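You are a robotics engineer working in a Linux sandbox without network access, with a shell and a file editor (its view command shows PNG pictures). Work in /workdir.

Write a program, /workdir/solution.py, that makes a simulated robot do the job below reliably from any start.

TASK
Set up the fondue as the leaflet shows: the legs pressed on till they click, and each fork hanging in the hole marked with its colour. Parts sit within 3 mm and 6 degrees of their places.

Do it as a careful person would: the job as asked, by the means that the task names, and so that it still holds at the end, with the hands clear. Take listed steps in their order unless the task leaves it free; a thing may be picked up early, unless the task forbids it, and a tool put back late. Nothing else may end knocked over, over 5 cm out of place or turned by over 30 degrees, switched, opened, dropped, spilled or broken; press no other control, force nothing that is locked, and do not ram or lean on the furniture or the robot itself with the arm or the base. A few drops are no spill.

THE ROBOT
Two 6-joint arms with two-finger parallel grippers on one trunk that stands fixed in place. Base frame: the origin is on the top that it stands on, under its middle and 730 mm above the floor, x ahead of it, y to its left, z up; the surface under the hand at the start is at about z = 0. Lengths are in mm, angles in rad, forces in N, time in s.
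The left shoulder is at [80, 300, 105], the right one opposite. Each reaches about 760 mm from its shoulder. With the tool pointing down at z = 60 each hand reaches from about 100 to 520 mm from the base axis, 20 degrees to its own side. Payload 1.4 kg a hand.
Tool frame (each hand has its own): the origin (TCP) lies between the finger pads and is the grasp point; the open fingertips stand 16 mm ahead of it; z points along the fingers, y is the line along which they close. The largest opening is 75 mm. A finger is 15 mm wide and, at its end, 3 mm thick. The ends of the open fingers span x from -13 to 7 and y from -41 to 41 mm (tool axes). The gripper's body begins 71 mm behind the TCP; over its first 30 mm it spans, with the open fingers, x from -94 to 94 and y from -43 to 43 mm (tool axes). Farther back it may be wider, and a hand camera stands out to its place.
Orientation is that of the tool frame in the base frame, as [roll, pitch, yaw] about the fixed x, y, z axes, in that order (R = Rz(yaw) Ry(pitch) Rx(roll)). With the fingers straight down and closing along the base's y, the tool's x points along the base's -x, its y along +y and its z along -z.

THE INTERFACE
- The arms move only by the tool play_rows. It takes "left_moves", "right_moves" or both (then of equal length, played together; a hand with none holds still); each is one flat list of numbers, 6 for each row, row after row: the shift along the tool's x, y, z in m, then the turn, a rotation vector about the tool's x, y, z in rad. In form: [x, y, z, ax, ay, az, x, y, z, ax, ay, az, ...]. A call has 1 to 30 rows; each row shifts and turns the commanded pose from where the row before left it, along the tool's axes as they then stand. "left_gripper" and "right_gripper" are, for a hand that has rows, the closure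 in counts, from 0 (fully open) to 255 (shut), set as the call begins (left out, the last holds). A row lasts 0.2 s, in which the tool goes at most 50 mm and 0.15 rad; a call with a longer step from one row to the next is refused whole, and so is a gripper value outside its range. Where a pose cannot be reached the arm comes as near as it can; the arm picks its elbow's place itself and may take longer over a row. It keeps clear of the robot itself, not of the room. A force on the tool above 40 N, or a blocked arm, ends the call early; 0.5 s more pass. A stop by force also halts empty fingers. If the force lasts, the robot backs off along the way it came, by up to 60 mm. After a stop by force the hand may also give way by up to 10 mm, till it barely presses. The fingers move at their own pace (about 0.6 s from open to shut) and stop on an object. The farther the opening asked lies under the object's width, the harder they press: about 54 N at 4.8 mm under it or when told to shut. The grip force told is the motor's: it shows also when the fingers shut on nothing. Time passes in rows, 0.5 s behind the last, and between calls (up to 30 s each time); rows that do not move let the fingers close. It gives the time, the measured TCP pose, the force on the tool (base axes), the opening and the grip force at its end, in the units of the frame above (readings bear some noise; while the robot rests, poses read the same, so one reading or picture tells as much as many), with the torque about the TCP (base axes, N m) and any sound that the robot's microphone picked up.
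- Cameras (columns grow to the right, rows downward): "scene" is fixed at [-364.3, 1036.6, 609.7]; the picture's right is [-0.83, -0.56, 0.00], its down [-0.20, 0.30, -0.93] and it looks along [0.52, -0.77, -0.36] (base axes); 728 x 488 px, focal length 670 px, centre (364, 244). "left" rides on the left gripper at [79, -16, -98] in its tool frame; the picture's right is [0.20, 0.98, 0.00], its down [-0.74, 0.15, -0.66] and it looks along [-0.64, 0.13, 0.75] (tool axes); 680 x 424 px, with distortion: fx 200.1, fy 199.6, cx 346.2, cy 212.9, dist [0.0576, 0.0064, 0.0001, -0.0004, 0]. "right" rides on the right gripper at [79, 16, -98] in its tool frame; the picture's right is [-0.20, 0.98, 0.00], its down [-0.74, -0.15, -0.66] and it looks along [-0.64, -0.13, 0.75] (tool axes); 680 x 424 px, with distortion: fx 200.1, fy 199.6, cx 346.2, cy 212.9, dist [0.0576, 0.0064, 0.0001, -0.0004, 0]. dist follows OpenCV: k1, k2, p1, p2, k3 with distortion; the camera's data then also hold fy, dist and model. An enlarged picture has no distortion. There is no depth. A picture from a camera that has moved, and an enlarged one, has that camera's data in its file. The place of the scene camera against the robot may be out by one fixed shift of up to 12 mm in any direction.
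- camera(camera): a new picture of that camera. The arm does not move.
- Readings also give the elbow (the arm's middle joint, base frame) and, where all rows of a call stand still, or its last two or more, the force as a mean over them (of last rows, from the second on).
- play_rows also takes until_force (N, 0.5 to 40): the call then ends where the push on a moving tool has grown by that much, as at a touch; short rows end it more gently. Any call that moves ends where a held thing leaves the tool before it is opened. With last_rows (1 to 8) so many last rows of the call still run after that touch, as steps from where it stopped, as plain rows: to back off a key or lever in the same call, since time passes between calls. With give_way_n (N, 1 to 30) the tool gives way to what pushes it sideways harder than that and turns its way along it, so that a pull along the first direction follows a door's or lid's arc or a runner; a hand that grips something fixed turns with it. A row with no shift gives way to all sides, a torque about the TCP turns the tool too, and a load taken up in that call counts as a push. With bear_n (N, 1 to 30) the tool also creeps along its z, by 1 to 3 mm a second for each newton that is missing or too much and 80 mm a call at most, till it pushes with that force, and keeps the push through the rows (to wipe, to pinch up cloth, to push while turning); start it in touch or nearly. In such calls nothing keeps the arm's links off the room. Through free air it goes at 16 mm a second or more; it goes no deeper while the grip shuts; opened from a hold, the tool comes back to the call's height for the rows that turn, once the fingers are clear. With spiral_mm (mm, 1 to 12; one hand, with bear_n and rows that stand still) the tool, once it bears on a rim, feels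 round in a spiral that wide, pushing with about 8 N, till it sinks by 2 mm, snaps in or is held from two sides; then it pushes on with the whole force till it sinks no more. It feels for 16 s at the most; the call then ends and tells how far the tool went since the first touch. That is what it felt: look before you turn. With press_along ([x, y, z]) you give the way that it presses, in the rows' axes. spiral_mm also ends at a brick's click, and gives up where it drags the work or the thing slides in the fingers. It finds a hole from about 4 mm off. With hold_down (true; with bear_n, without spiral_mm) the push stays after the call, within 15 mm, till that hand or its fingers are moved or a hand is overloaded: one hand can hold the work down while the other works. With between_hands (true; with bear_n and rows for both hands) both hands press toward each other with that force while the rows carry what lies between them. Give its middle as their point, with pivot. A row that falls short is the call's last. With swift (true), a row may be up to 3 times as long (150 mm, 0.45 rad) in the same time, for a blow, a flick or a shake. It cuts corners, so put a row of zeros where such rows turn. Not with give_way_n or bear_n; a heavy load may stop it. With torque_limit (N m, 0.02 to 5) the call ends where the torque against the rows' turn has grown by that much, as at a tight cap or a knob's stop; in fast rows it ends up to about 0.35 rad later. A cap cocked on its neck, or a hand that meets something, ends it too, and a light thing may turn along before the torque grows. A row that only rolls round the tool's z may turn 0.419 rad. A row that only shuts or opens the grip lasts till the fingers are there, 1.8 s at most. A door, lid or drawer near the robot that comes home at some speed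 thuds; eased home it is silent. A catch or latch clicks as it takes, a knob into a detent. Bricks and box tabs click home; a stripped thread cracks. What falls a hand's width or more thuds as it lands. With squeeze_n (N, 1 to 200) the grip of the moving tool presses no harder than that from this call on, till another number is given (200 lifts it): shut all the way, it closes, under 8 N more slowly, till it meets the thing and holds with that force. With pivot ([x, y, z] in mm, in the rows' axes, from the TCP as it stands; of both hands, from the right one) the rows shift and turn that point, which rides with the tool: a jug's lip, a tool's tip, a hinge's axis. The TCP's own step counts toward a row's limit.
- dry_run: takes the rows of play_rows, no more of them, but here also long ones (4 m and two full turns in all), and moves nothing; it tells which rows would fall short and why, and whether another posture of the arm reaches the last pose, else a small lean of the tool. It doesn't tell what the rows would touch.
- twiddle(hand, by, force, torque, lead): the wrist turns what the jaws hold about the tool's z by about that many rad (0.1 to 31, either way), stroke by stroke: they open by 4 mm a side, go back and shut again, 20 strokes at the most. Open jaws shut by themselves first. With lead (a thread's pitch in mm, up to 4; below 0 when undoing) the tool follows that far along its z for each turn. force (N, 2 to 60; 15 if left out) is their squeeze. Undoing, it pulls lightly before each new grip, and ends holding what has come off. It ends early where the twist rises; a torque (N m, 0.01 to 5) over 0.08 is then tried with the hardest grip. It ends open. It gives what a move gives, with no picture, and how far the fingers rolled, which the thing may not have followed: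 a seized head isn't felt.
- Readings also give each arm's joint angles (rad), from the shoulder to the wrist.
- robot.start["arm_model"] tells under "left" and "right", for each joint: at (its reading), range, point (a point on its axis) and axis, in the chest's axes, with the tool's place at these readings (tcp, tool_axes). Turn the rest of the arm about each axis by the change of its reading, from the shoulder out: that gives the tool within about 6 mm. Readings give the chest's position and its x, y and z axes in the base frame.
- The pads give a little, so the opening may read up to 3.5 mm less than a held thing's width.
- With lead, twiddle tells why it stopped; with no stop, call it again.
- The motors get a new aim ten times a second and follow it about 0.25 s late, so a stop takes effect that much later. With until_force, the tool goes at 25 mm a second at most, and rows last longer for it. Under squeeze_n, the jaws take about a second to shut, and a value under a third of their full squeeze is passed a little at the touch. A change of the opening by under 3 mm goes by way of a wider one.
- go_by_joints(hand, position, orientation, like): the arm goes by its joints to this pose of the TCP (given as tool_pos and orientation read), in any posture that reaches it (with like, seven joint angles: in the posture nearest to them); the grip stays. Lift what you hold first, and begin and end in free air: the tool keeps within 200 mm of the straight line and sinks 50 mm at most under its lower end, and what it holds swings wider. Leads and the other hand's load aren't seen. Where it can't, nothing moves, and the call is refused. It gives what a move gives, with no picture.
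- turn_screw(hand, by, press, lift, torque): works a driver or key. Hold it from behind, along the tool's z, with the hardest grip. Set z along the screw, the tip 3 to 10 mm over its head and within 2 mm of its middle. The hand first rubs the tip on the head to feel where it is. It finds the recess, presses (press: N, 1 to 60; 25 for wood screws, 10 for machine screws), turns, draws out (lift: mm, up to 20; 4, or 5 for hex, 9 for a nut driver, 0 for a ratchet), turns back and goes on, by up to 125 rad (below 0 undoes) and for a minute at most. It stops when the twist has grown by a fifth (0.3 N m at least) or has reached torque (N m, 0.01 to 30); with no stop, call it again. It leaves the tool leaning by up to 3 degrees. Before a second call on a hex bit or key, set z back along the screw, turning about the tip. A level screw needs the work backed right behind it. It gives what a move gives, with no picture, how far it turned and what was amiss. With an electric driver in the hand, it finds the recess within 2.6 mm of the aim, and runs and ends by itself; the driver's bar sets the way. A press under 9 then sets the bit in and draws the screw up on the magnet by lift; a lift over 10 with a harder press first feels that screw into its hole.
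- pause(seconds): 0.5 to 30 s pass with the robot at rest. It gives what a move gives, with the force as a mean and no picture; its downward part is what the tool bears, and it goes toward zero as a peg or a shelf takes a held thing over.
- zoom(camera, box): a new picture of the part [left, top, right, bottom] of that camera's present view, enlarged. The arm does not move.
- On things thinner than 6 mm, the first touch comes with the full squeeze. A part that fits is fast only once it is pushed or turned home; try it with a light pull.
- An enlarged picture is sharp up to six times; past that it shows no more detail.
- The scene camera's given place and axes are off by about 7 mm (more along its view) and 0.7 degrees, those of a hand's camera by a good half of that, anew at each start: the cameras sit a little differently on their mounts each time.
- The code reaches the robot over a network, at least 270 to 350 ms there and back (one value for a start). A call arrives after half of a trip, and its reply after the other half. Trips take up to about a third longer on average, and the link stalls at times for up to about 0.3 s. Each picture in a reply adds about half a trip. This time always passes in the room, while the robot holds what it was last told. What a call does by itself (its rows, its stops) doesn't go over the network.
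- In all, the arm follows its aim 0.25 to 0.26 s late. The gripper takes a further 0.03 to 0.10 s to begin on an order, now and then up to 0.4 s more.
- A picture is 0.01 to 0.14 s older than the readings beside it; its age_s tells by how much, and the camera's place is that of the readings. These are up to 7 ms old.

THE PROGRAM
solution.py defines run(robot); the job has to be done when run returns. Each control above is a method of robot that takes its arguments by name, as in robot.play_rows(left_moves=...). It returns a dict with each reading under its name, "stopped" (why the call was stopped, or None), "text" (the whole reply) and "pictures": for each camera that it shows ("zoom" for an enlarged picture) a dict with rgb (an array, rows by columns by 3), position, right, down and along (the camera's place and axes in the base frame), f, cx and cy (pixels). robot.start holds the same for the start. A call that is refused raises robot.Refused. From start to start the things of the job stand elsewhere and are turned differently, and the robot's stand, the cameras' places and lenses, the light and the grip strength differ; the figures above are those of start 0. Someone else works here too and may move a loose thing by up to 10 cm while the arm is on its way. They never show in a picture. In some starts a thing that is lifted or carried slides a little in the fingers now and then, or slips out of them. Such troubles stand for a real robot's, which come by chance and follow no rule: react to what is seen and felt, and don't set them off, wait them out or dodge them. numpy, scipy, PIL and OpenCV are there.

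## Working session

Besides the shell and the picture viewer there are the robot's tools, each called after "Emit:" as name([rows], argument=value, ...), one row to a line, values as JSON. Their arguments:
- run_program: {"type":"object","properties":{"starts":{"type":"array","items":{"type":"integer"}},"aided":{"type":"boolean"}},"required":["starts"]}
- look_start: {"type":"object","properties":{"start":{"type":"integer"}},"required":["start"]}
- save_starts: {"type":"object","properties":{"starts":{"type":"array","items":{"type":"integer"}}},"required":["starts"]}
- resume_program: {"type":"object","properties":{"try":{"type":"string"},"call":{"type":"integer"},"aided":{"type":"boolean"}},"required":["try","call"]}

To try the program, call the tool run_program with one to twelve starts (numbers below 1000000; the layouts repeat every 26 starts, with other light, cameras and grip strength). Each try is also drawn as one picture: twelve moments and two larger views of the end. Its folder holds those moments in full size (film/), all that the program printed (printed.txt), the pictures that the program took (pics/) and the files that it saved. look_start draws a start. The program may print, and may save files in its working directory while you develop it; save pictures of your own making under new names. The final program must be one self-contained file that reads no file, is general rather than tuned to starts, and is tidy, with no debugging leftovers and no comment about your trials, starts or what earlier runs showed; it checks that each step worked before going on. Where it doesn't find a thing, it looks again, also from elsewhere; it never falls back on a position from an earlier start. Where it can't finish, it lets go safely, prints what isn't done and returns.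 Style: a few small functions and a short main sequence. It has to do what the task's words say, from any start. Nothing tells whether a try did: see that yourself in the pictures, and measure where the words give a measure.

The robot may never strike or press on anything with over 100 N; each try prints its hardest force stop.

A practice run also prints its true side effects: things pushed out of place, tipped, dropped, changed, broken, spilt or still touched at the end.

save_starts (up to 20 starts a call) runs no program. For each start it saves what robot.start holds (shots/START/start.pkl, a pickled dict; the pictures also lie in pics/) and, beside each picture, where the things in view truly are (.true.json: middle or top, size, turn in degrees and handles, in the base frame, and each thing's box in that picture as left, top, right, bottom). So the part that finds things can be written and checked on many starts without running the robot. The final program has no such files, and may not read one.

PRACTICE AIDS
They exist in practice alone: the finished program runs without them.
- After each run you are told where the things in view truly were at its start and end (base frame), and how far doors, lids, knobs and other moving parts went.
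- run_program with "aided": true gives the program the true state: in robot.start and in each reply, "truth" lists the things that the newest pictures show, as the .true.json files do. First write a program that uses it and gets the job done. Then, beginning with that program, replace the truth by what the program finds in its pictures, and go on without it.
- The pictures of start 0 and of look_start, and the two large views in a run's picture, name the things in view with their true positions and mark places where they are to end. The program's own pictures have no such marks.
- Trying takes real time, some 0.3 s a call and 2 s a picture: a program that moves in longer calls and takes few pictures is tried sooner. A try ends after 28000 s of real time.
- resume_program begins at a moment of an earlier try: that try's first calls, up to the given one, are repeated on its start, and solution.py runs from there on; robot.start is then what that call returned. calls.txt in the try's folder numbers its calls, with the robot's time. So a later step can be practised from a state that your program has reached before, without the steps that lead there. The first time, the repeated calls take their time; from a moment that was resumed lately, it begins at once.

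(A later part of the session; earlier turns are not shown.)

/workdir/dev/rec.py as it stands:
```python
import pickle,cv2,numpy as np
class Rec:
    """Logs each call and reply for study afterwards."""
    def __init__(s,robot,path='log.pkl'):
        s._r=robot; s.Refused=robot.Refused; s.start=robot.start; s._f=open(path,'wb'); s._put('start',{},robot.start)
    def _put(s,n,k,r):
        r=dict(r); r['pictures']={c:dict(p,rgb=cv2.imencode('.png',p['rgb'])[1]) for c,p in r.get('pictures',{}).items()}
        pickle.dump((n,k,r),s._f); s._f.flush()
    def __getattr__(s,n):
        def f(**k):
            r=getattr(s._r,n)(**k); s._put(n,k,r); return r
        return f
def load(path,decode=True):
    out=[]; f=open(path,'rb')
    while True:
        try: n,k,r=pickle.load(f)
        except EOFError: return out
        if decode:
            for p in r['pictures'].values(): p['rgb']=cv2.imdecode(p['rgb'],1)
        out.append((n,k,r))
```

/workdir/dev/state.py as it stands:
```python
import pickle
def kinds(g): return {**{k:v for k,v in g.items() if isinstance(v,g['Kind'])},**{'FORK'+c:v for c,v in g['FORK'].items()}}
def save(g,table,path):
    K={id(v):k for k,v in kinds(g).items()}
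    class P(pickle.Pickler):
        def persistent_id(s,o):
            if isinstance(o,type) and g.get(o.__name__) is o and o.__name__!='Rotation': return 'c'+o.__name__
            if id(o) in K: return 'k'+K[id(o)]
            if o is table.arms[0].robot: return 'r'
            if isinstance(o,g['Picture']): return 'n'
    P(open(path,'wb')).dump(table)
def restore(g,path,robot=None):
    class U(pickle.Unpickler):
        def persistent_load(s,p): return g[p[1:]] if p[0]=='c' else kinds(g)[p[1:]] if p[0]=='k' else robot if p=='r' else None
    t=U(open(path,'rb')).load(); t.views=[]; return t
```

```bash
cd /workdir; cat dev/src/4_*.py dev/src/5_*.py
```

```text
# ---------------------------------------------------------------- moving

SLACK = np.array([.002, .002, .002, .003, .003, .003])       # errors of the joints that change as they move
ROW = np.array([1e3, 1e3, 1e3, 1, 1, 1])                     # the units of a row
HOME = np.array([0, -.5, 1.75, 1.5, 0, 0])
ARM_BALLS = {0: [(0, 0, -70, 42), (20, 0, 0, 50)],           # link: x, y, z and radius of the balls that cover it
             1: [(0, 0, 70, 36), (0, 0, 130, 36), (0, 0, 200, 36), (0, 0, 264, 50)],
             2: [(-55, 0, 50, 45), (-60, 0, 120, 30), (-60, 0, 180, 30), (-60, 0, 245, 42)],
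             3: [(-55, 0, 74, 38), (0, 0, 74, 34)],
             6: [(-44, 0, -125, 32), (-44, 0, -90, 32), (10, 0, -110, 16), (45, 0, -110, 16)]
             + [(x, y, -72, 18) for x in (-78, -44, -10) for y in (-28, 28)]}
POST = [block(53, 0, 45), block(36, 45, 80), block(24, 0, 540, at=shift(3, 0, 80) @ spin('y', -.34))]
FEET = [block(0, 0, 52, (38, 106), at=shift(60, y)) for y in (-300, 300)]    # the robot keeps its hands out of these


class Arm:
    """One arm: its readings, its errors as far as they are known, and its moves."""

    def __init__(self, robot, belief, side):
        self.robot, self.belief, self.side = robot, belief, side
        self.offsets, self.slack = belief.add([.03] * 6), belief.add(SLACK)
        self.stand = belief.add([8, 8, 8, .015, .025, .01])
        self.camera = belief.add([3, 3.5, 5, .006, .006, .006])
        self.white, self.held, self.heard = np.ones(3, np.float32), None, ''
        self.bias = self.idle_bias = np.zeros(6)             # how far the aim has to lie off a wanted posture
        self.take(robot.start)
        self.aim, self.seen = frames(side, self.q)[-1], self.q

    def take(self, reply):
        tool = shift(*reply[self.side + '_tool_pos'])
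        tool[:3, :3] = Rotation.from_euler('xyz', reply[self.side + '_orientation']).as_matrix()
        self.q, self.opening = joints(self.side, tool), reply[self.side + '_opening']
        self.posture = reply[self.side + '_joint angles']
        self.heard += str(reply.get('heard', ''))
        self.force = np.array(reply[self.side + '_ft_force'])  #DEV

    def heard_click(self):
        return 'snap' in self.heard or 'click' in self.heard

    def mount(self, x=None):
        return MOUNT[self.side] @ as_pose((self.belief.x if x is None else x)[..., self.camera])

    def links(self, x=None, q=None):
        x, q = self.belief.x if x is None else x, self.q if q is None else q
        stand = as_pose(x[..., self.stand])
        return [stand @ link for link in frames(self.side, q + x[..., self.offsets] + x[..., self.slack])]

    def pose(self, x=None, q=None):
        """Where the tool truly is."""
        return self.links(x, q)[-1]

    def solve(self, tool):
        """The joint readings at which the tool truly has this pose."""
        x = self.belief.x
        return joints(self.side, inv(as_pose(x[self.stand])) @ tool) - x[self.offsets] - x[self.slack]

    def relax(self, q):
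        """Lets the belief forget the joints' slack, as far as they have moved since the last picture."""
        keep, self.seen = np.exp(-norm(q - self.seen) / .3), q
        self.belief.loosen(self.slack, SLACK * np.sqrt(1 - keep ** 2), keep)

    def balls(self, q, extra=()):
        """Middles and radii of balls that cover the arm, and of further ones given in the tool's frame."""
        links = self.links(q=q)
        camera = [*MOUNT[self.side][:3, 3] + [4, 0, -6], 20]
        groups = [(i, np.reshape(balls, (-1, 4))) for i, balls in [*ARM_BALLS.items(), (6, camera), (6, extra)]]
        return (np.concatenate([apply(links[i], balls[:, :3]) for i, balls in groups], -2),
                np.concatenate([balls[:, 3] for _, balls in groups]))

    def hand(self):
        load = (self.held.kind, inv(self.pose()) @ self.held.pose()) if self.held else ()
        return hand_balls(self.opening, *load)

    def rows(self, path, pace):
        """The rows that lead the aim through these joint angles, and the aim after each."""
        rows, aims, start = [], [self.aim], joints(self.side, self.aim)
        for q in np.array(path) + self.bias:
            tools = frames(self.side, np.linspace(start, q, 21))[-1]
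            steps = as_step(inv(tools[:-1]) @ tools[1:]) * 20
            count = int(max(norm(steps[:, :3], axis=1).max(), norm(steps[:, 3:], axis=1).max() * 250) / pace) + 1
            for tool in frames(self.side, np.linspace(start, q, count + 1)[1:])[-1]:
                rows.append(np.round(as_step(inv(aims[-1]) @ tool) / ROW, 4))
                aims.append(aims[-1] @ as_pose(rows[-1] * ROW))
            start = q
        return rows, aims[1:]

    def allows(self, path):
        """Whether the robot, which keeps clear of itself, would follow the path."""
        rows = min((self.rows(path, pace)[0] for pace in (50, 100, 200)), key=lambda rows: len(rows) > 30)
        return self.side + ' hand would fall short' not in self.robot.dry_run(**self.moves(rows))

    def reaches(self, tool):
        """Whether the robot would take up this pose, by whatever way."""
        q = self.solve(tool) + self.bias
        if not np.isfinite(q).all():
            return False
        reply = self.robot.dry_run(**self.moves(as_step(inv(self.aim) @ frames(self.side, q)[-1]) / ROW))
        short = reply.get(self.side + ' hand would fall short')
        return not short or 'another posture of the arm reaches' in short

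    def moves(self, rows):
        return {self.side + '_moves': np.ravel(rows).tolist()}

    def play(self, path, pace=30, **options):
        if not np.isfinite(path).all():
            raise Trouble('a pose is out of reach')
        rows, aims = self.rows(path, pace)
        for i in range(0, len(rows), 30):
            reply = self.robot.play_rows(**self.moves(rows[i:i + 30]), **options)
            self.take(reply)
            self.aim = aims[i:i + 30][-1]
            if reply['stopped'] or 'out of reach' in reply['text']:
                near = not reply['stopped'] and norm(joints(self.side, self.aim) - self.bias - self.q) < .15
                DEBUG('  SHORT', near, reply['stopped'])  #DEV
                if not (near and self.reset_aim(self.aim)):
                    self.reset_aim(frames(self.side, np.clip(self.q + self.bias, LOW, HIGH))[-1])
                    raise Trouble(reply['stopped'] or 'the arm cannot get there')

    def reset_aim(self, aim):
        """Rows count from the robot's own aim, which a stop or a short row shifts; this sets it anew."""
        self.aim = aim
        try:
            self.take(self.robot.go_by_joints(hand=self.side, position=aim[:3, 3].tolist(), like=self.posture,
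                                              orientation=Rotation.from_matrix(aim[:3, :3]).as_euler('xyz').tolist()))
        except self.robot.Refused:
            return False
        return True

    def grip(self, opening):
        here = joints(self.side, self.aim) - self.bias
        self.play([here] * 3, **{self.side + '_gripper': int(round(255 * (1 - opening / 75)))})

    def shiver(self, path):
        """Follows the path with a small, dying tremor, which frees the joints of their friction."""
        path = np.concatenate([path, [path[-1]] * 8])
        size = np.r_[np.full(len(path) - 9, 1.6), np.linspace(1.8, .6, 8), 0] * (-1) ** np.arange(len(path))
        self.play(path + size[:, None] * FRICTION * [1, 1, -1, -1, -1, 1] * 1.2)

    def settle(self, tool, within=1.0):
        """Brings the tool to this pose, learning on the way how far its load pulls it off the aim."""
        q, before = self.solve(tool), (self.bias, self.idle_bias)
        for _ in range(4):
            self.shiver([q])
            self.bias = self.bias + (q - self.q) - np.clip(.7 * (q - self.q), -.7 * FRICTION, .7 * FRICTION)
            self.idle_bias = self.idle_bias if self.held else self.bias
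            miss = np.r_[(self.pose() - tool)[:3, 3], as_step(inv(tool) @ self.pose())[3:]]
            DEBUG('  settle', miss * DEG, 'bias', self.bias * 1e3, 'F', self.force)  #DEV
            if norm(miss * [1, 1, .3, 60, 60, 60]) < within:
                return
        if miss[2] > 2.5 or norm(miss[:2]) > 6:
            self.bias, self.idle_bias = before
            raise Trouble('something is in the way')

    def glide(self, tool, pace=6):
        """Moves the tool in a straight line."""
        start = self.pose()
        step = as_step(inv(start) @ tool)
        path = self.solve(start @ as_pose(np.linspace(0, step, int(norm(step[:3]) / pace) + 3)))
        self.play(path[1:] + FRICTION * np.clip(np.diff(path, axis=0) / .001, -1, 1))

    def rise(self, height, pace=6):
        self.glide(shift(z=max(height, 0)) @ self.pose(), pace)

    def picture(self, points=None):
        """An enlarged picture of the part of the view that holds these points."""
        lens = self.robot.start['pictures'][self.side]
        size = np.array(lens['rgb'].shape[1::-1])
        middle, half = size / 2, size / 2
        if points is not None:
            seen = apply(inv(self.pose() @ self.mount()), points)
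            rays = np.clip(seen[:, :2] / np.maximum(seen[:, 2:], 10), -2, 2)
            pixels = rays * (1 + .06 * (rays ** 2).sum(1, keepdims=True)) * lens['f'] + [lens['cx'], lens['cy']]
            low, high = np.clip(pixels.min(0), 0, size), np.clip(pixels.max(0), 0, size)
            half = size / 2 * np.clip(((high - low) / size).max(), .2, 1)
            middle = np.clip((low + high) / 2, half, size - half)
        box = [int(v) for v in np.r_[middle - half, middle + half]]
        return Picture(self, self.robot.zoom(camera=self.side, box=box)['pictures']['zoom'])


def hand_balls(opening, kind=None, pose=None):
    """Balls that cover the fingers and a thing of that kind held at that pose in the tool's frame."""
    balls = [np.c_[front + share * (back - front), np.linspace(-1, 8, 6)]
             for front, back in (finger_edges(opening, side) for side in (-1, 1)) for share in (0, .33, .67, 1)]
    for b in kind.blocks if kind else []:
        for z in np.linspace(-b.half[2], b.half[2], 2 + int(b.half[2] / 10)):
            points = apply(pose @ b.pose, circle(b.radius, z, 3 + int(b.radius / 5)))
            balls.append(np.c_[points, np.zeros(len(points))])
    return np.vstack(balls)


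def clearance(arm, q, extra, blocks):
    """How far the arm stays from the blocks, the table and itself; below 0 where it cannot have the posture."""
    room = np.full(q.shape[:-1], -50.0)
    wrist_ahead = frames(arm.side, q * [0, 1, 1, 1, 0, 0])[4][..., 0, 3] > 95
    valid = ((q > LOW) & (q < HIGH)).all(-1) & wrist_ahead
    found = []
    for some in np.array_split(q[valid], valid.sum() // 40 + 1) if valid.any() else []:
        middles, radii = arm.balls(some, extra)
        outside = np.minimum(gaps(middles[:, 2:], blocks).min(-1), middles[:, 2:, 2]) - radii[2:]
        apart = norm(middles[:, 10:, None] - middles[:, None, :5], axis=-1) - radii[10:, None] - radii[:5]
        found += list(np.minimum(outside.min(1), apart.min((1, 2)) + 4))
    room[valid] = found
    return room


def stations(way, count):
    """Postures along a way, closest together near its ends."""
    length = np.r_[0, np.cumsum(norm(np.diff(way, axis=0), axis=1) + 1e-9)]
    at = length[-1] * np.sin(np.linspace(0, PI / 2, count)) ** 2
    return np.stack([np.interp(at, length, angles) for angles in way.T], -1)


def route(arm, goal, extra, blocks):
    """Joint angles of a short way to the goal that keeps well clear of everything."""
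    if not ((goal > LOW) & (goal < HIGH)).all():
        raise Trouble('a pose is out of reach')
    start = np.clip(arm.q, LOW + .002, HIGH - .002)
    ends = clearance(arm, np.array([start, goal]), extra, blocks)

    def crowding(ways, count):
        q = np.array([stations(way, count) for way in ways])
        wanted = np.minimum(ends[0] + 80 * norm(q - start, axis=-1), ends[1] + 80 * norm(q - goal, axis=-1))
        return np.maximum(np.minimum(wanted, 28) - clearance(arm, q, extra, blocks), 0) * 28 / wanted.clip(14, 28)

    ways, refused = np.linspace(start, goal, 4)[None], []
    for attempt in range(22):
        lack = crowding(ways[:1], 140).max()
        if lack < 3 + .7 * attempt:
            DEBUG('  route', attempt, 'ends', ends, 'lack %.1f' % lack)  #DEV
            if arm.allows(ways[0, 1:]):
                return ways[0, 1:]
            refused.append(ways[0])
        trials = np.resize(ways, (40, 4, 6))
        vias = trials[:, 1:3]
        vias += RANDOM.random((40, 1, 1)) ** (1 + attempt) * (HOME - vias) * [0, 1, 1, 1, 0, 0]
        vias += RANDOM.normal(size=vias.shape) * RANDOM.uniform(.02, .25, (40, 1, 1))
        vias[:] = np.clip(vias, LOW + .1, HIGH - .1)
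        ways = np.concatenate([ways, trials])
        lack = crowding(ways, 32 + attempt)
        length = norm(np.diff(ways, axis=1), axis=-1).sum(1)
        shunned = sum(np.exp(-((ways - way) ** 2).sum((1, 2))) for way in refused)
        ways = ways[np.argsort(lack.max(1) + 3 * lack.mean(1) + 2 * length + 8 * shunned)[:4]]
    raise Trouble('there is no clear way')


# ---------------------------------------------------------------- the table

LYING = shift(z=7.5) @ spin('z', np.arange(48) * PI / 24) @ spin('y', PI / 2)    # the stances of a fallen rod
ASTRAY = [8, 8, 6, .08, .08, .08]                            # the uncertainty of a thing that has left its place


class Table:
    """What is known of the arms and of the things on the table."""

    def __init__(self, robot):
        self.robot, self.belief, self.board = robot, Belief(), None
        self.arms = [Arm(robot, self.belief, side) for side in SIGN]
        self.things, self.fixed, self.views = [], list(POST), []

    def blocks(self, but=()):
        return self.fixed + [b for thing in self.things if thing not in but and not thing.lost
                             for b in thing.blocks()]

    def obstacles(self, arm, but=()):
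        """All that this arm must not touch once the other one is parked."""
        other = next(a for a in self.arms if a is not arm)
        balls = [block(r, -r, r, at=shift(*m)) for m, r in zip(*other.balls(parked(other)))]
        return self.blocks(but) + FEET + balls[:14]

    def travel(self, arm, goal):
        arm.play(route(arm, goal, arm.hand(), self.obstacles(arm, [arm.held])), 18 if arm.held else 30)

    def park(self, but=None):
        for arm in self.arms:
            if arm is not but and norm(arm.q - parked(arm)) > .1:
                self.travel(arm, parked(arm))

    def observe(self, picture, thing):
        """The evidence that the picture shows the thing near where it is believed."""
        picture.arm.relax(picture.q)
        screens = self.blocks([thing]) + [core(b) for b in thing.blocks()]
        picture.name = thing.name  #DEV
        return fit(self.belief, picture, lambda x: inv(picture.pose(x)) @ thing.pose(x),
                   lambda view: outline(picture, view, thing.kind, screens))

    def close_up(self, arm, thing):
        arm.relax(arm.q)
        doubt = 3 * np.sqrt(self.belief.predict(lambda x: inv(arm.pose(x)) @ thing.pose(x))[2][:3, :3].trace()) + 7
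        points = apply(thing.pose(), np.vstack([points[::6] for _, points in thing.kind.outlines]))
        return arm.picture(np.vstack([points + way * doubt for way in np.r_[np.eye(3), -np.eye(3)]]))

    def sees(self, picture, things, mover, slides):
        """Whether the picture shows the things; a larger slide of the mover counts only if it fits clearly better."""
        before, trials = self.belief.saved(), []
        for rank, sigma in enumerate(slides):
            self.belief.restore(before)
            mover.loosen(sigma)
            trials.append((sum(self.observe(picture, thing) for thing in things) * .87 ** rank, self.belief.saved()))
        evidence, best = max(trials, key=lambda trial: trial[0])
        DEBUG('  sees', mover.name, [round(trial[0]) for trial in trials], 'SLID' if evidence > max(trials[0][0], 0) else '')  #DEV
        if evidence > 0:
            self.belief.restore(best)
        return evidence > 0

    def survey(self, turn=0.0):
        """Takes pictures of the whole table from high up, with one arm after the other."""
        self.views = []
        for arm in self.arms:
            self.park(arm)
            way = SIGN[arm.side]
            for yaw, wrist in (-.7, 1), (-.2, 1), (.4, 1), (.6, -1), (-.1, -1), (-.7, -1):
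                self.travel(arm, HOME + way * np.array([yaw + turn, 0, 0, 0, -.6 * wrist, 1.9 * wrist]))
                self.views.append(arm.picture())

    def peer(self, x, y):
        """Adds two pictures of a place on the table, from two sides and as near as is safe."""
        arm, place = self.arms[int(y < 0)], np.array([[x, y, 30]])
        self.park(arm)
        yaw = np.arctan2(y + 300 * SIGN[arm.side], x - 60)
        for wrist in (-1, 1) if arm.q[5] < 0 else (1, -1):
            turn, lean, nod, side, roll = RANDOM.uniform([-.7, 0, -.5, -.7, .6], [.7, .6, 0, .3, 1.9], (400, 5)).T
            q = HOME + np.c_[yaw + turn, lean, -lean, nod, side * wrist, roll * wrist]
            seen = apply(inv(arm.pose(q=q) @ arm.mount()), place)[:, 0]
            room = clearance(arm, q, arm.hand(), self.obstacles(arm, [arm.held]))
            cost = norm(seen, axis=1) + 2 * norm(seen[:, :2] + seen[:, 2:] * [0, .3], axis=1) - 50 * room.clip(max=35)
            self.travel(arm, q[cost.argmin()])
            self.views.append(arm.picture())

    def confirm(self, thing, pose, sigma):
        """Whether most of the pictures from above show the thing's outline about there."""
        before, place = self.belief.saved(), (thing.base, thing.carrier)
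        thing.put(pose, sigma)
        views = sorted(self.views, key=lambda view: norm((inv(view.pose()) @ pose)[:2, 3] + [0, 150]))
        seen = np.sign([self.observe(view, thing) for view in views] if thing.kind.outlines else [1])
        DEBUG('spot', thing.name, pose[:3, 3], round(np.degrees(heading(pose))), ''.join(['', '+', '-'][int(s)] for s in seen))  #DEV
        if seen.sum() <= 0:
            self.belief.restore(before)
            thing.base, thing.carrier = place
        return seen.sum() > 0

    def spot(self, thing, stances, sigma, near, within):
        """Whether the pictures from above show the thing: its colours propose a place, its outline proves it."""
        taken = [b._replace(bore=-1e3) for b in self.blocks([thing])]
        close = norm(TABLE[..., :2] - near, axis=-1) < within
        free = {z: close & [gaps(row + [0, 0, z + 5], taken).min(-1) > 1 for row in TABLE] for z in set(stances[:, 2, 3])}
        poses = scan(self.views, thing.kind.spots, stances, np.array([free[z] for z in stances[:, 2, 3]]))
        return any(self.confirm(thing, pose, sigma) for pose, _ in zip(poses, range(8)))

    def search(self, thing, stances, sigma, near, within):
        """Spots the thing, if need be in new pictures and farther off."""
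        for turn in (.2, -.2, None):
            if self.spot(thing, stances, sigma, near, within):
                return
            if turn:
                self.survey(turn)
                for way in (-1, 1):
                    self.peer(near[0], near[1] + way * min(within / 2, 330))
                within += 250
        raise Trouble(f'the {thing.name} is nowhere to be seen')

    def add(self, name, kind, pose, sigma, carrier):
        thing = Thing(self.belief, name, kind)
        thing.put(pose, sigma, carrier)
        self.things.append(thing)
        return thing

    def find(self, name, kind, height, near, within):
        thing = Thing(self.belief, name, kind)
        sigma = flat(8 if self.things else 25, .06 if len(kind.turns) > 1 else .001)
        self.search(thing, shift(z=height) @ spin('z', kind.turns), sigma, near, within)
        self.things.append(thing)
        return thing

    def find_again(self, thing, *guesses):
        """Looks for a thing that has left its place, first at the poses guessed."""
        near, self.views = thing.pose()[:2, 3], []
        self.peer(*near)
        if not any(self.confirm(thing, pose, np.multiply(ASTRAY, .3)) for pose in guesses):
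            stances = spin('z', thing.kind.turns)
            stances = np.r_[stances, LYING] if thing.kind.blocks[0].radius < 10 else stances
            self.search(thing, np.r_[stances, shift(z=15) @ stances], ASTRAY, near, 200)
        thing.lost = False


def parked(arm):
    return HOME + [-.7 * SIGN[arm.side], .5, -.5, 0, 0, 0]


def tune_camera(table, arm):
    """Takes the camera's colour cast from the survey, and its place on the hand from the fingers' outline."""
    views = [view for view in table.views if view.arm is arm]
    pixels = np.vstack([view.rgb[view.free > 0][::9] for view in views]) + 1
    arm.white = np.median(pixels / pixels.mean(1, keepdims=True), 0)
    for view in views:
        lines = [line for side in (-1, 1) for front, back in [finger_edges(view.opening, side)]
                 for line in (front[::side], back[:5][::-side])]
        free, view.free = view.free, np.ones_like(view.free)
        view.rgb /= arm.white
        view.name = 'fingers'  #DEV
        fit(table.belief, view, lambda x: inv(arm.mount(x)),
            lambda pose: join([trace(view, pose, line, 'dim', 40) for line in lines]))
        view.free = free


def find_kit(table):
    """Finds all parts, the racks that hold them and the leaflet, and notes the unknown room beyond the legs."""
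    for arm in table.arms:
        arm.play([HOME + arm.q * [1, 0, 0, 0, 0, 1], parked(arm)])
    table.survey()
    for arm in table.arms:
        tune_camera(table, arm)
    board = table.board = table.find('board', BOARD, 0, (250, 0), 1000)
    middle = board.pose()[:2, 3]
    ring = table.find('ring', RING, 14, middle, 600)
    leaflet = table.find('leaflet', LEAFLET, 0, middle, 400)
    for aside in (-300, 380):
        table.peer(middle[0] - 30, middle[1] + aside)
    forks = {c: table.find(c + ' fork', FORK[c], 15, middle, 600) for c in COLOURS}
    for thing, within in (board, 4), (leaflet, 60):          # fine marks show only once the cameras agree
        table.spot(thing, spin('z', thing.kind.turns), flat(8, .06), thing.pose()[:2, 3], within)
    pegs = table.find('peg board', PEG_BOARD, 0, middle, 600)
    legs = [table.add('leg', LEG, peg, [.4, .4, .2, .015, .015, .001], pegs) for peg in PEGS]
    places = np.array([fork.pose()[:2, 3] for fork in forks.values()])
    along = np.linalg.svd(places - places.mean(0))[2][0]
    holder = shift(*places.mean(0)) @ spin('z', np.arctan2(along[1], along[0]))
    for fork in forks.values():
        fork.base = fork.belief.redefine(fork.span, lambda x: fork.pose(x) @ spin('z', heading(holder)))
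    table.add('fork holder', HOLDER, inv(forks['red'].pose()) @ holder, flat(1), forks['red']).hand_to(None)
    table.add('ring rest', REST, shift(), flat(1), ring).hand_to(None)
    outmost = max((leg.pose()[1, 3] - middle[1] for leg in legs), key=abs)
    table.fixed.append(block(0, 0, 136, (300, 150), at=shift(450, middle[1] + outmost + 208 * np.sign(outmost))))
    pot, cup, light = (table.find(name, kind, 0, middle, 600)
                       for name, kind in (('pot', POT), ('cup', CUP), ('tea light', LIGHT)))
    board.loosen(flat(1, .1))
    board.installed = True
    return board, cup, light, legs, ring, pot, forks
```

```bash
cd /workdir; cat dev/src/6_*.py; cat dev/b9.py dev/bench.py
```

```text
# ---------------------------------------------------------------- handling a part

Grip = namedtuple('Grip', 'holds width opening')
Job = namedtuple('Job', 'thing grips lift carrier seat sink turning drop press', defaults=(0, 0))
HOVER = 14                                                   # how far above the mouth of its seat a thing arrives
AROUND = spin('z', np.arange(48) * PI / 24)
SLIDES = [[.2, .2, .2, .003, .003, .04], [.4, .4, 6, .006, .006, .04], [6, 6, 6, .1, .1, .1]]    # of a thing in the fingers
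TILTS = np.radians(np.arange(-50, 61, 10))[:, None]
FREE = np.zeros(48)                                          # the cost of each heading AROUND the wanted one
ALIGNED = np.tile([0] + [1] * 23, 2)
FIXED = np.ravel([[cost] + [np.inf] * 11 for cost in (0, 8, 12, 8)])    # quarter turns serve as a stop on the way


def pinch(height, depth, width, opening, aside=0):
    """Tool poses, by tilt and heading, that pinch a round thing at this height, so deep along the fingers."""
    return Grip(AROUND @ shift(0, aside, height) @ spin('y', PI - TILTS) @ shift(1, 0, -depth), width, opening)


def effort(table, arm, tools, rise, opening, but=()):
    """How awkward each tool pose is, together with the one so far above it; infinite if it cannot be had."""
    q = arm.solve(np.array([tools, shift(z=rise) @ tools]))
    spare = np.minimum(q - LOW, HIGH - q).min((0, -1))
    q[:, ~(spare > .02)] = np.nan
    room = clearance(arm, q, hand_balls(opening), table.obstacles(arm, but)).min(0)
    tilt = np.arcsin(-tools[..., 2, 0].clip(-1, 1))
    cost = (8 / room.clip(.1, 16) + .004 / spare.clip(.01, .4) ** 2 + 2 * (tilt - .17) ** 2 + 40 * (tilt - .7).clip(0) ** 2
            + q[0] ** 2 @ [.1, .4, 0, 0, 1.5, .1])
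    return np.where(room > 1, cost, np.inf)


def blindness(table, arm, job, tools):
    """How badly the camera would see the mouth of the seat from each tool pose."""
    cameras, mouth = tools @ arm.mount(), (job.carrier.pose() @ job.seat @ shift(z=job.sink))[:3, 3]
    seen = apply(inv(cameras), mouth[None])[..., 0, :]
    rays = np.linspace(mouth, cameras[..., :3, 3], 21)[2:9]
    room = gaps(rays, [b._replace(bore=-1e3) for b in table.blocks([job.thing])]).min((0, -1))
    return 5 * (-seen[..., 1] / seen[..., 2] - .6).clip(0) + 3 * ramp(3 - room, 8)


def placing_effort(table, arm, job, tools, width):
    hover = job.sink + HOVER
    return (effort(table, arm, tools, hover, width + 14, [job.thing])
            + blindness(table, arm, job, shift(z=hover) @ tools))


def choose_grip(table, job, attempt):
    """The arm, grip and tool pose that best suit both taking the thing and putting it in its place."""
    choices = []
    for arm in table.arms:
        for grip in job.grips:
            take = effort(table, arm, job.thing.pose() @ grip.holds, job.lift, grip.opening)
            put = placing_effort(table, arm, job, job.carrier.pose() @ job.seat @ grip.holds, grip.width)
            put = np.min([np.roll(put, -i, 1) + cost for i, cost in enumerate(job.turning)], 0)
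            choices.append((take + put - attempt * RANDOM.random(take.shape) ** 8, arm, grip))
    for _ in range(150):
        cost, arm, grip = min(choices, key=lambda choice: choice[0].min())
        best = np.unravel_index(cost.argmin(), cost.shape)
        DEBUG(' grip', arm.side, best, 'cost %.2f h%.0f' % (cost[best], grip.holds[5, 0, 2, 3]))  #DEV
        if np.isinf(cost[best]):
            break
        table.park(arm)
        if abs(arm.opening - grip.opening) > 2:
            arm.grip(grip.opening)
        tool = job.thing.pose() @ grip.holds[best]
        if all(arm.reaches(shift(*p) @ tool) for p in [*circle(2.5, -2, 4), (0, 0, job.lift)]):
            return arm, grip, grip.holds[best]
        cost += np.exp(-4 * norm((grip.holds - grip.holds[best])[..., :3], axis=(2, 3)) ** 2)
        cost[best] = np.inf
    raise Trouble('no grip suits it')


def grasp(table, arm, thing, grip, hold):
    """Comes down on the thing, looking at it on the way, and shuts the fingers on it."""
    thing.loosen(flat(3, .03))
    for height in (20, 0, None):
        if table.observe(table.close_up(arm, thing), thing) <= 0:
            thing.lost = True
            raise Trouble('it is not where it was')
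        if height is not None:
            arm.glide(shift(z=height + 2) @ thing.pose() @ hold)
            arm.settle(shift(z=height) @ thing.pose() @ hold, 2.5 if height else 1.4)
    DEBUG(' at grasp', as_step(inv(thing.pose() @ hold) @ arm.pose()) * DEG)  #DEV
    arm.grip(0)
    DEBUG(' opening', arm.opening)  #DEV
    if not max(1, grip.width - 4.5) < arm.opening < grip.width + 4:
        arm.grip(grip.opening)
        raise Trouble('the grip missed it')
    arm.held, thing.origin = thing, thing.pose()
    thing.hand_to(arm)
    thing.loosen([1, 1, .5, .02, .02, .02])
    if len(thing.kind.turns) == 1:                           # the fingers centre a round thing
        table.belief.insist(lambda x: inv(thing.pose(x) @ hold) @ arm.pose(x), [9, .15, 9, .004, 1, .004])


def pick_up(table, job, attempt):
    arm, grip, hold = choose_grip(table, job, attempt)
    above = shift(z=job.lift) @ job.thing.pose() @ hold
    table.travel(arm, arm.solve(above))
    try:
        grasp(table, arm, job.thing, grip, hold)
    finally:
        arm.rise((above - arm.pose())[2, 3], 3)


def tool_for(arm, job, seat, height):
    """The tool pose that holds the thing so high above its seat."""
    return shift(z=height) @ job.carrier.pose() @ seat @ inv(job.thing.pose()) @ arm.pose()


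def offset(job, seat):
    return as_step(inv(job.carrier.pose() @ seat) @ job.thing.pose())


def check_hold(table, arm):
    """Sees how the thing now lies in the fingers."""
    picture = table.close_up(arm, arm.held)
    if not table.sees(picture, [arm.held], arm.held, SLIDES):
        raise Trouble('it cannot be seen in the fingers')
    return picture


def check_board(table, arm, job):
    """Sees just where the board stands, by its own outline and by those of the parts on it."""
    parts = [thing for thing in table.things if thing.installed and thing is not job.carrier]
    parts.sort(key=lambda thing: -thing.kind.blocks[0].radius)
    if not table.sees(table.close_up(arm, job.carrier), [job.carrier, *parts], table.board, [flat(.3, .003), flat(6, .06)]):
        table.board.lost = True
        raise Trouble('the board is not where it was')


def line_up(table, arm, job):
    """Carries the thing to just above its seat, till the camera shows it in line."""
    check_hold(table, arm)
    seats = job.seat @ AROUND
    cost = placing_effort(table, arm, job, tool_for(arm, job, seats, 0), arm.opening)
    seat = seats[np.argmin(np.minimum(cost, 50) + job.turning)]
    table.travel(arm, arm.solve(tool_for(arm, job, seat, job.sink + HOVER)))
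    for gap in (HOVER, 4, 4, 4, 4):
        arm.settle(tool_for(arm, job, seat, job.sink + gap), 1 if gap < HOVER else 2.5)
        picture = check_hold(table, arm)
        check_board(table, arm, job)
        table.observe(picture, job.carrier)
        miss = offset(job, seat)
        DEBUG(' hover', miss * DEG)  #DEV
        if gap < HOVER and norm(miss * [1, 1, .2, 30, 30, 10]) < 1:
            break
    if norm(miss[:2]) > 2.5:
        raise Trouble('it does not come in line')
    return seat


def push_in(arm, job, seat):
    """Lowers the thing into its seat in short steps, each of which has to arrive."""
    arm.heard = ''
    for height in np.r_[np.arange(job.sink - 5, job.drop + 4, -12), job.drop]:
        arm.shiver(np.linspace(arm.q, arm.solve(tool_for(arm, job, seat, height - 2)), 10))
        miss = offset(job, seat)
        DEBUG(' down to', height, miss * DEG, 'F', arm.force)  #DEV
        if miss[2] > min(height + 4.5, job.sink - 2.7) or norm(miss[:2]) > (3 if job.press else 6):
            raise Trouble('it does not go into its seat')
        if job.press:
            return press(arm, job, seat)


def press(arm, job, seat):
    """Presses the thing straight down, harder and harder, till it clicks."""
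    q, point = arm.solve(tool_for(arm, job, seat, 0)), job.thing.pose()[:3, 3]
    levers = np.array([np.cross(link[:3, 'xyz'.index(axis)], link[:3, 3] - point)[2]
                       for link, axis in zip(arm.links(), 'zyyyxz')])
    with suppress(Trouble):
        for force in range(8, job.press, 5):
            arm.play([q + levers * force / STIFFNESS], 2.5)
            DEBUG(' press', force, offset(job, seat) * DEG, 'F', arm.force, arm.heard)  #DEV
            if arm.heard_click():
                break
        arm.play([q], 6)
    job.thing.clicked = arm.heard_click()
    if not job.thing.clicked:
        raise Trouble('it does not click')


def let_go(arm):
    arm.held.hand_to(None)
    arm.held, arm.bias = None, arm.idle_bias
    arm.play([arm.q])
    arm.grip(min(arm.opening + 16, 75))
    arm.rise(35)


def inspect(table, arm, job, seat):
    """Sees how the thing sits, now that the hand is off it."""
    job.thing.put(seat, [1.5, 1.5, 2, .03, .03, .06], job.carrier)
    job.thing.lost = not job.thing.clicked
    check_board(table, arm, job)
    if table.observe(table.close_up(arm, job.thing), job.thing) > 0:
        job.thing.lost = False
    DEBUG(' check', not job.thing.lost, offset(job, seat) * DEG)  #DEV


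def is_done(job):
    if job.press or job.thing.lost or isinstance(job.thing.carrier, Arm):
        return job.thing.clicked
    off = inv(job.carrier.pose() @ job.seat) @ job.thing.pose()
    turn = heading(off) if job.turning is FIXED else 0
    return max(norm(off[:2, 3]), abs(off[2, 3])) < 3 and off[2, 2] > np.cos(.1) and abs(turn) < .065


def back_off(job):
    """Lifts a held thing clear of its seat, or notes that it has slipped out."""
    arm = job.thing.carrier
    arm.grip(0)
    if arm.opening < 1:
        job.thing.lost = True
        let_go(arm)
    else:
        floor = max((job.carrier.pose() @ job.seat)[2, 3] + job.sink + HOVER, job.thing.origin[2, 3] + job.lift)
        arm.rise(floor - job.thing.pose()[2, 3])


def put_back(table, job):
    arm = job.thing.carrier
    tool = job.thing.origin @ inv(job.thing.pose()) @ arm.pose()
    table.travel(arm, arm.solve(shift(z=job.lift) @ tool))
    arm.settle(shift(z=job.lift) @ tool)
    arm.glide(tool, 3)
    let_go(arm)


def attempt_job(table, job, attempt):
    """Takes the job up from wherever the attempt before has left it."""
    thing = job.thing
    if thing.carrier in table.arms:
        back_off(job)
    if thing.carrier in table.arms and attempt % 3 == 0:
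        put_back(table, job)
    if table.board.lost:
        table.find_again(table.board, table.board.pose())
    if thing.lost:
        guesses = [] if thing.origin is None else [job.carrier.pose() @ job.seat, thing.origin]
        table.find_again(thing, *guesses, thing.pose())
    if is_done(job):
        return thing.hand_to(job.carrier)
    if thing.carrier not in table.arms:
        pick_up(table, job, attempt)
    arm = thing.carrier
    seat = line_up(table, arm, job)
    push_in(arm, job, seat)
    let_go(arm)
    inspect(table, arm, job, seat)


def succeeds(table, name, step, *arguments):
    try:
        step(table, *arguments)
    except (Trouble, table.robot.Refused) as trouble:
        print(f'{name}: {trouble}')
        DEBUG('TROUBLE', trouble)  #DEV
        return False
    return True


def install(table, job):
    for attempt in range(9):
        DEBUG('==', job.thing.name)  #DEV
        succeeds(table, job.thing.name, attempt_job, job, attempt)
        if is_done(job):
            job.thing.installed = True
            return True
    if job.thing.carrier in table.arms:
        succeeds(table, job.thing.name, put_back, job)
    return False


def plan(board, cup, light, legs, ring, pot, forks):
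    jobs = [Job(cup, [pinch(14, 10, 48, 66)] + [pinch(16, 12, 4, 20, way) for way in (-22, 22)], 30, board,
                shift(z=11), 5, FREE),
            Job(light, [pinch(12, 12, 38, 54)], 30, cup, shift(z=9), 10, FREE, drop=4)]
    jobs += [Job(leg, [pinch(56, 4, 15, 40)], 45, board, pin @ shift(z=16), 12, FREE, press=30)
             for leg, pin in zip(legs, PINS)]
    jobs += [Job(ring, [pinch(3.5, 8, 48, 70, way) for way in (-72, 72)], 45, board, shift(z=86), 11, FIXED),
             Job(pot, [pinch(60, 6, 3, 36, way) for way in (-55.5, 55.5)], 45, ring,
                 shift(z=-7) @ spin('z', -PI / 4), 14, FIXED)]
    grips = [pinch(height, 4, 14, 40) for height in (134, 120)]
    return jobs + [Job(forks[c], grips, 86, ring, HOLES[c] @ shift(z=-64), 71, ALIGNED)
                   for c in ('blue', 'green', 'yellow', 'red')]


def set_up(table):
    jobs = plan(*find_kit(table))
    while jobs and install(table, jobs[0]):
        jobs.pop(0)
    if jobs:
        raise Trouble(', '.join(job.thing.name for job in jobs))


def run(robot):
    table = Table(robot)
    if succeeds(table, 'Not done', set_up):
        print('The fondue is set up.')
    succeeds(table, 'Parking the arms', Table.park)
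from bench import *
R=[r for r in RUNS if r.startswith('026')]
zs=np.arange(60,156,.2); us=np.arange(-12,12.01,.2); out=[]
for held in (False,True):
  for c in COLOURS:
    acc=0;w=0;n=0;W=[]
    for p,d in samples(R,c+' fork'):
        if d['held']!=held or not d['ok']: continue
        cam=inv(d['view'])[:3,3]; a=np.r_[-cam[1],cam[0],0]/norm(cam[:2])
        P=us[None,:,None]*a+zs[:,None,None]*[0,0,1]
        px=p.project(apply(d['view'],P.reshape(-1,3)).reshape(P.shape)); f=p.read(p.free,px)[...,None]; im=p.read(p.rgb,px); acc=acc+im*f; w=w+f; n+=1
        row=[]
        for z in range(74,146,6):
            i=int((z-60)/.2); s=im[i-4:i+5].mean(0); g=norm(np.diff(s,axis=0),axis=1)**2; m=(us[1:]+us[:-1])/2
            e=[(g*m*(abs(m-k*6.7)<1.3)).sum()/(g*(abs(m-k*6.7)<1.3)).sum() for k in (-1,1)]
            row.append((e[1]-e[0])/2 if f[i,20:-20].min()>.5 else np.nan)
        W.append(row)
    print(held,c,n,np.round(np.nanmedian(W,0),2).tolist())
    out.append((acc/(w+1e-3)).astype(np.uint8)[::-1,:,::-1])
im=np.hstack(out).copy()
for z in (71,147): im[int(round((zs[-1]-z)/.2)),::3]=255
cv2.imwrite('v.png',im)
import live; from live import *
class B1:
    def __init__(s,view,cov): s.view,s.cov=view,cov
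    def predict(s,f): return s.view,np.eye(6),s.cov
    def update(s,sl,c,step,after): s.view=s.view@as_pose(step); s.cov=after
last={}
def rep(picture,view,step,edge,offset,ok,support,surprise,good,scale): last.update(a=(picture,view,step,edge,offset,ok),support=support,surprise=surprise,view=view@as_pose(step[:6]))
live.REPORT=rep
def one(p,d,kind,view=None,cov=None):
    view=d['before'] if view is None else view; b=B1(view,d['cov'] if cov is None else cov); last.clear()
    scr=d['screens']+[core(k._replace(pose=d['camera']@view@k.pose)) for k in kind.blocks]
    return fit(b,p,None,lambda v:outline(p,v,kind,scr)),dict(last)
def bench(S,kind,sig,far=25,label=''):
    rng=np.random.default_rng(1); sup=[];dev=[];fal=[];out=[]
    for p,d in S:
        ok,r=one(p,d,kind)
        if ok is None: continue
        sup.append(r['support']); out.append((r['support'],d['run'],d['n'],r['a']))
        ok2,r2=one(p,d,kind,r['view']@as_pose(rng.normal(size=6)*sig),d['cov']+np.diag(np.square(sig)))
        if ok2 is not None: dev.append(abs(as_step(inv(r['view'])@r2['view']))*DEG)
        a=rng.uniform(0,7); ok3,r3=one(p,d,kind,r['view']@shift(far*np.cos(a),far*np.sin(a)))
        if ok3 is not None: fal.append(r3['support'])
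    f=lambda v,q:np.round(np.percentile(v,q,axis=0),2).tolist()
    print(label,len(sup),'support',f(sup,[0,5,25,50]),'false',f(fal,[50,90,100]),'dev75',f(dev,75),'dev95',f(dev,95))
    return sorted(out,key=lambda o:o[0])
def show(out,n=4,**k): print([o[:3] for o in out[:n]]); sheet([overlay(*o[3]) for o in out[:n]],**k)
RUNS=[r.split('/')[-2] for r in sorted(glob.glob('/workdir/runs/*/fits.pkl'))]
```

```bash
cd /workdir/dev; cat live.py harvest.py debug.py | head -150; ls ../runs | tail -14; (time python3 harvest.py $(ls ../runs | grep '^027')) 2>&1 | tail -5
```

```text
< truncated: earlier output is in /tmp/bash_jobs.1000/7245212f27ca/stdout >
empfile.mkdtemp()); exec(open(r+'/solution.py').read(),g); old=g['Table'].observe
    def observe(t,p,thing,*a,**k):
        f=lambda x: np.linalg.inv(p.pose(x))@thing.pose(x); v0,_,cov=t.belief.predict(f); ok=old(t,p,thing,*a,**k)
        if p not in t.views and ok is not None:
            out.append(dict(n=g['_N'][0],name=thing.name,png=cv2.imencode('.png',p.rgb.clip(0,255).round().astype(np.uint8))[1],free=np.packbits(p.free>0),focal=p.focal,centre=p.centre,before=v0,cov=cov,view=f(t.belief.x),camera=p.pose(),ok=ok,held=p.arm.held is thing,screens=[tuple(b) for b in t.blocks([thing])]))
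        return ok
    g['Table'].observe=observe; g['run'](Fake()); pickle.dump(out,open(r+'/fits.pkl','wb')); os.chdir('/workdir/dev'); print(run,len(out))


import sys, os, time, traceback
sys.path.insert(0,'/workdir/dev')
np.set_printoptions(precision=1,suppress=True,linewidth=220,legacy='1.25') if int(np.__version__[0])>1 else np.set_printoptions(precision=1,suppress=True,linewidth=220)
DEG=np.array([1,1,1,57.3,57.3,57.3]); _N=[0]; _F=[None]; _run=run; _C=[0]
def DEBUG(*a): print(*a,file=_F[0],flush=True)
def overlay(picture,view,step,edge,offset,ok):
    im=picture.rgb.clip(0,255).astype(np.uint8)[...,::-1].copy()
    cv2.drawContours(im,cv2.findContours((picture.free<.5).astype(np.uint8),cv2.RETR_LIST,cv2.CHAIN_APPROX_SIMPLE)[0],-1,(160,90,0),1)
    for u,o in zip(picture.project(apply(view@as_pose(step[:6]),edge.points)),ok): cv2.circle(im,tuple(int(v) for v in np.round(u*8)),10,(0,255,0) if o else (255,0,255),-1,cv2.LINE_AA,3)
    return im
def REPORT(picture,view,step,edge,offset,ok,support,surprise,good,scale):
    if picture.name=='fingers' or picture in _T[0].views: return
    _N[0]+=1; im=overlay(picture,view,step,edge,offset,ok); cv2.putText(im,'%d %s %.2f'%(_N[0],picture.name,support),(5,18),0,.6,(0,255,255),2); cv2.imwrite('fits/%d.jpg'%_N[0],im,[1,92])
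    DEBUG('   fit',_N[0],'c%d'%_C[0],picture.name,'OK' if good else 'BAD','n%d s%.2f u%.0f'%(len(ok),support,surprise),step*np.r_[DEG,1],'%.1fpx/mm'%scale)
_T=[None]; _init=Table.__init__
def _keep(self,robot): _T[0]=self; _init(self,robot)
Table.__init__=_keep
_find,_plan,_install=find_kit,plan,install; _R=[None]; _K={}
def find_kit(table):
    import state,glob
    if _R[0].start['t']>1:
        f=glob.glob('/workdir/runs/%s/state_%s_*.pkl'%tuple(_FROM.split(':')))[0]; old=state.restore(globals(),f,_R[0]); DEBUG('resumed',f)
        table.__dict__.update(old.__dict__); table.board=table.things[0]
    else: table.kit=_find(table); table.done=0
    return table.kit
def plan(*kit): return _plan(*kit)[_T[0].done:]
def _stamp(r): return '%.0f'%r['t']
def install(table,job):
    import state
    _R[0].pause(seconds=.5); state.save(globals(),table,'state_%d_%s.pkl'%(_C[0],_stamp(_K['last']))); DEBUG('#### job',table.done,'call',_C[0],'t',_K['last']['t'])
    r=_install(table,job); table.done+=1; return r
def run(robot):
    from rec import Rec
    class Count(Rec):
        def _put(s,n,k,r):
            _C[0]+=n!='start'; Rec._put(s,n,k,r)
            if 't' in r: _K['last']=r
            for key in r:
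                if not key.startswith(('left_','right_','chest','stops so')) and key not in('t','text','pictures','truth') and 'joints allow' not in key and r[key] and n=='play_rows': DEBUG('   !! c%d'%_C[0],key,r[key])
    if robot.start['t']>1:
        import pickle; robot.start['pictures']={c:dict(p,rgb=cv2.imdecode(p['rgb'],1)) for c,p in pickle.load(open('/workdir/runs/%s/log.pkl'%_FROM.split(':')[0],'rb'))[2]['pictures'].items()}
    os.makedirs('fits',exist_ok=True); _F[0]=open('debug.txt','w'); t0=time.time(); _R[0]=Count(robot)
    try: _run(_R[0])
    except Exception: DEBUG(traceback.format_exc()); print(traceback.format_exc()[-200:])
    print('real %.0fs cpu %.0fs'%(time.time()-t0,time.process_time()))
026_start66
026_start75
027_start100
027_start102
027_start103
027_start82
027_start91
027_start93
027_start94
027_start95
027_start96
027_start97
027_start98
027_start99
Still running in the background as job /tmp/bash_jobs.1000/7245212f27ca (pid 17425).
```

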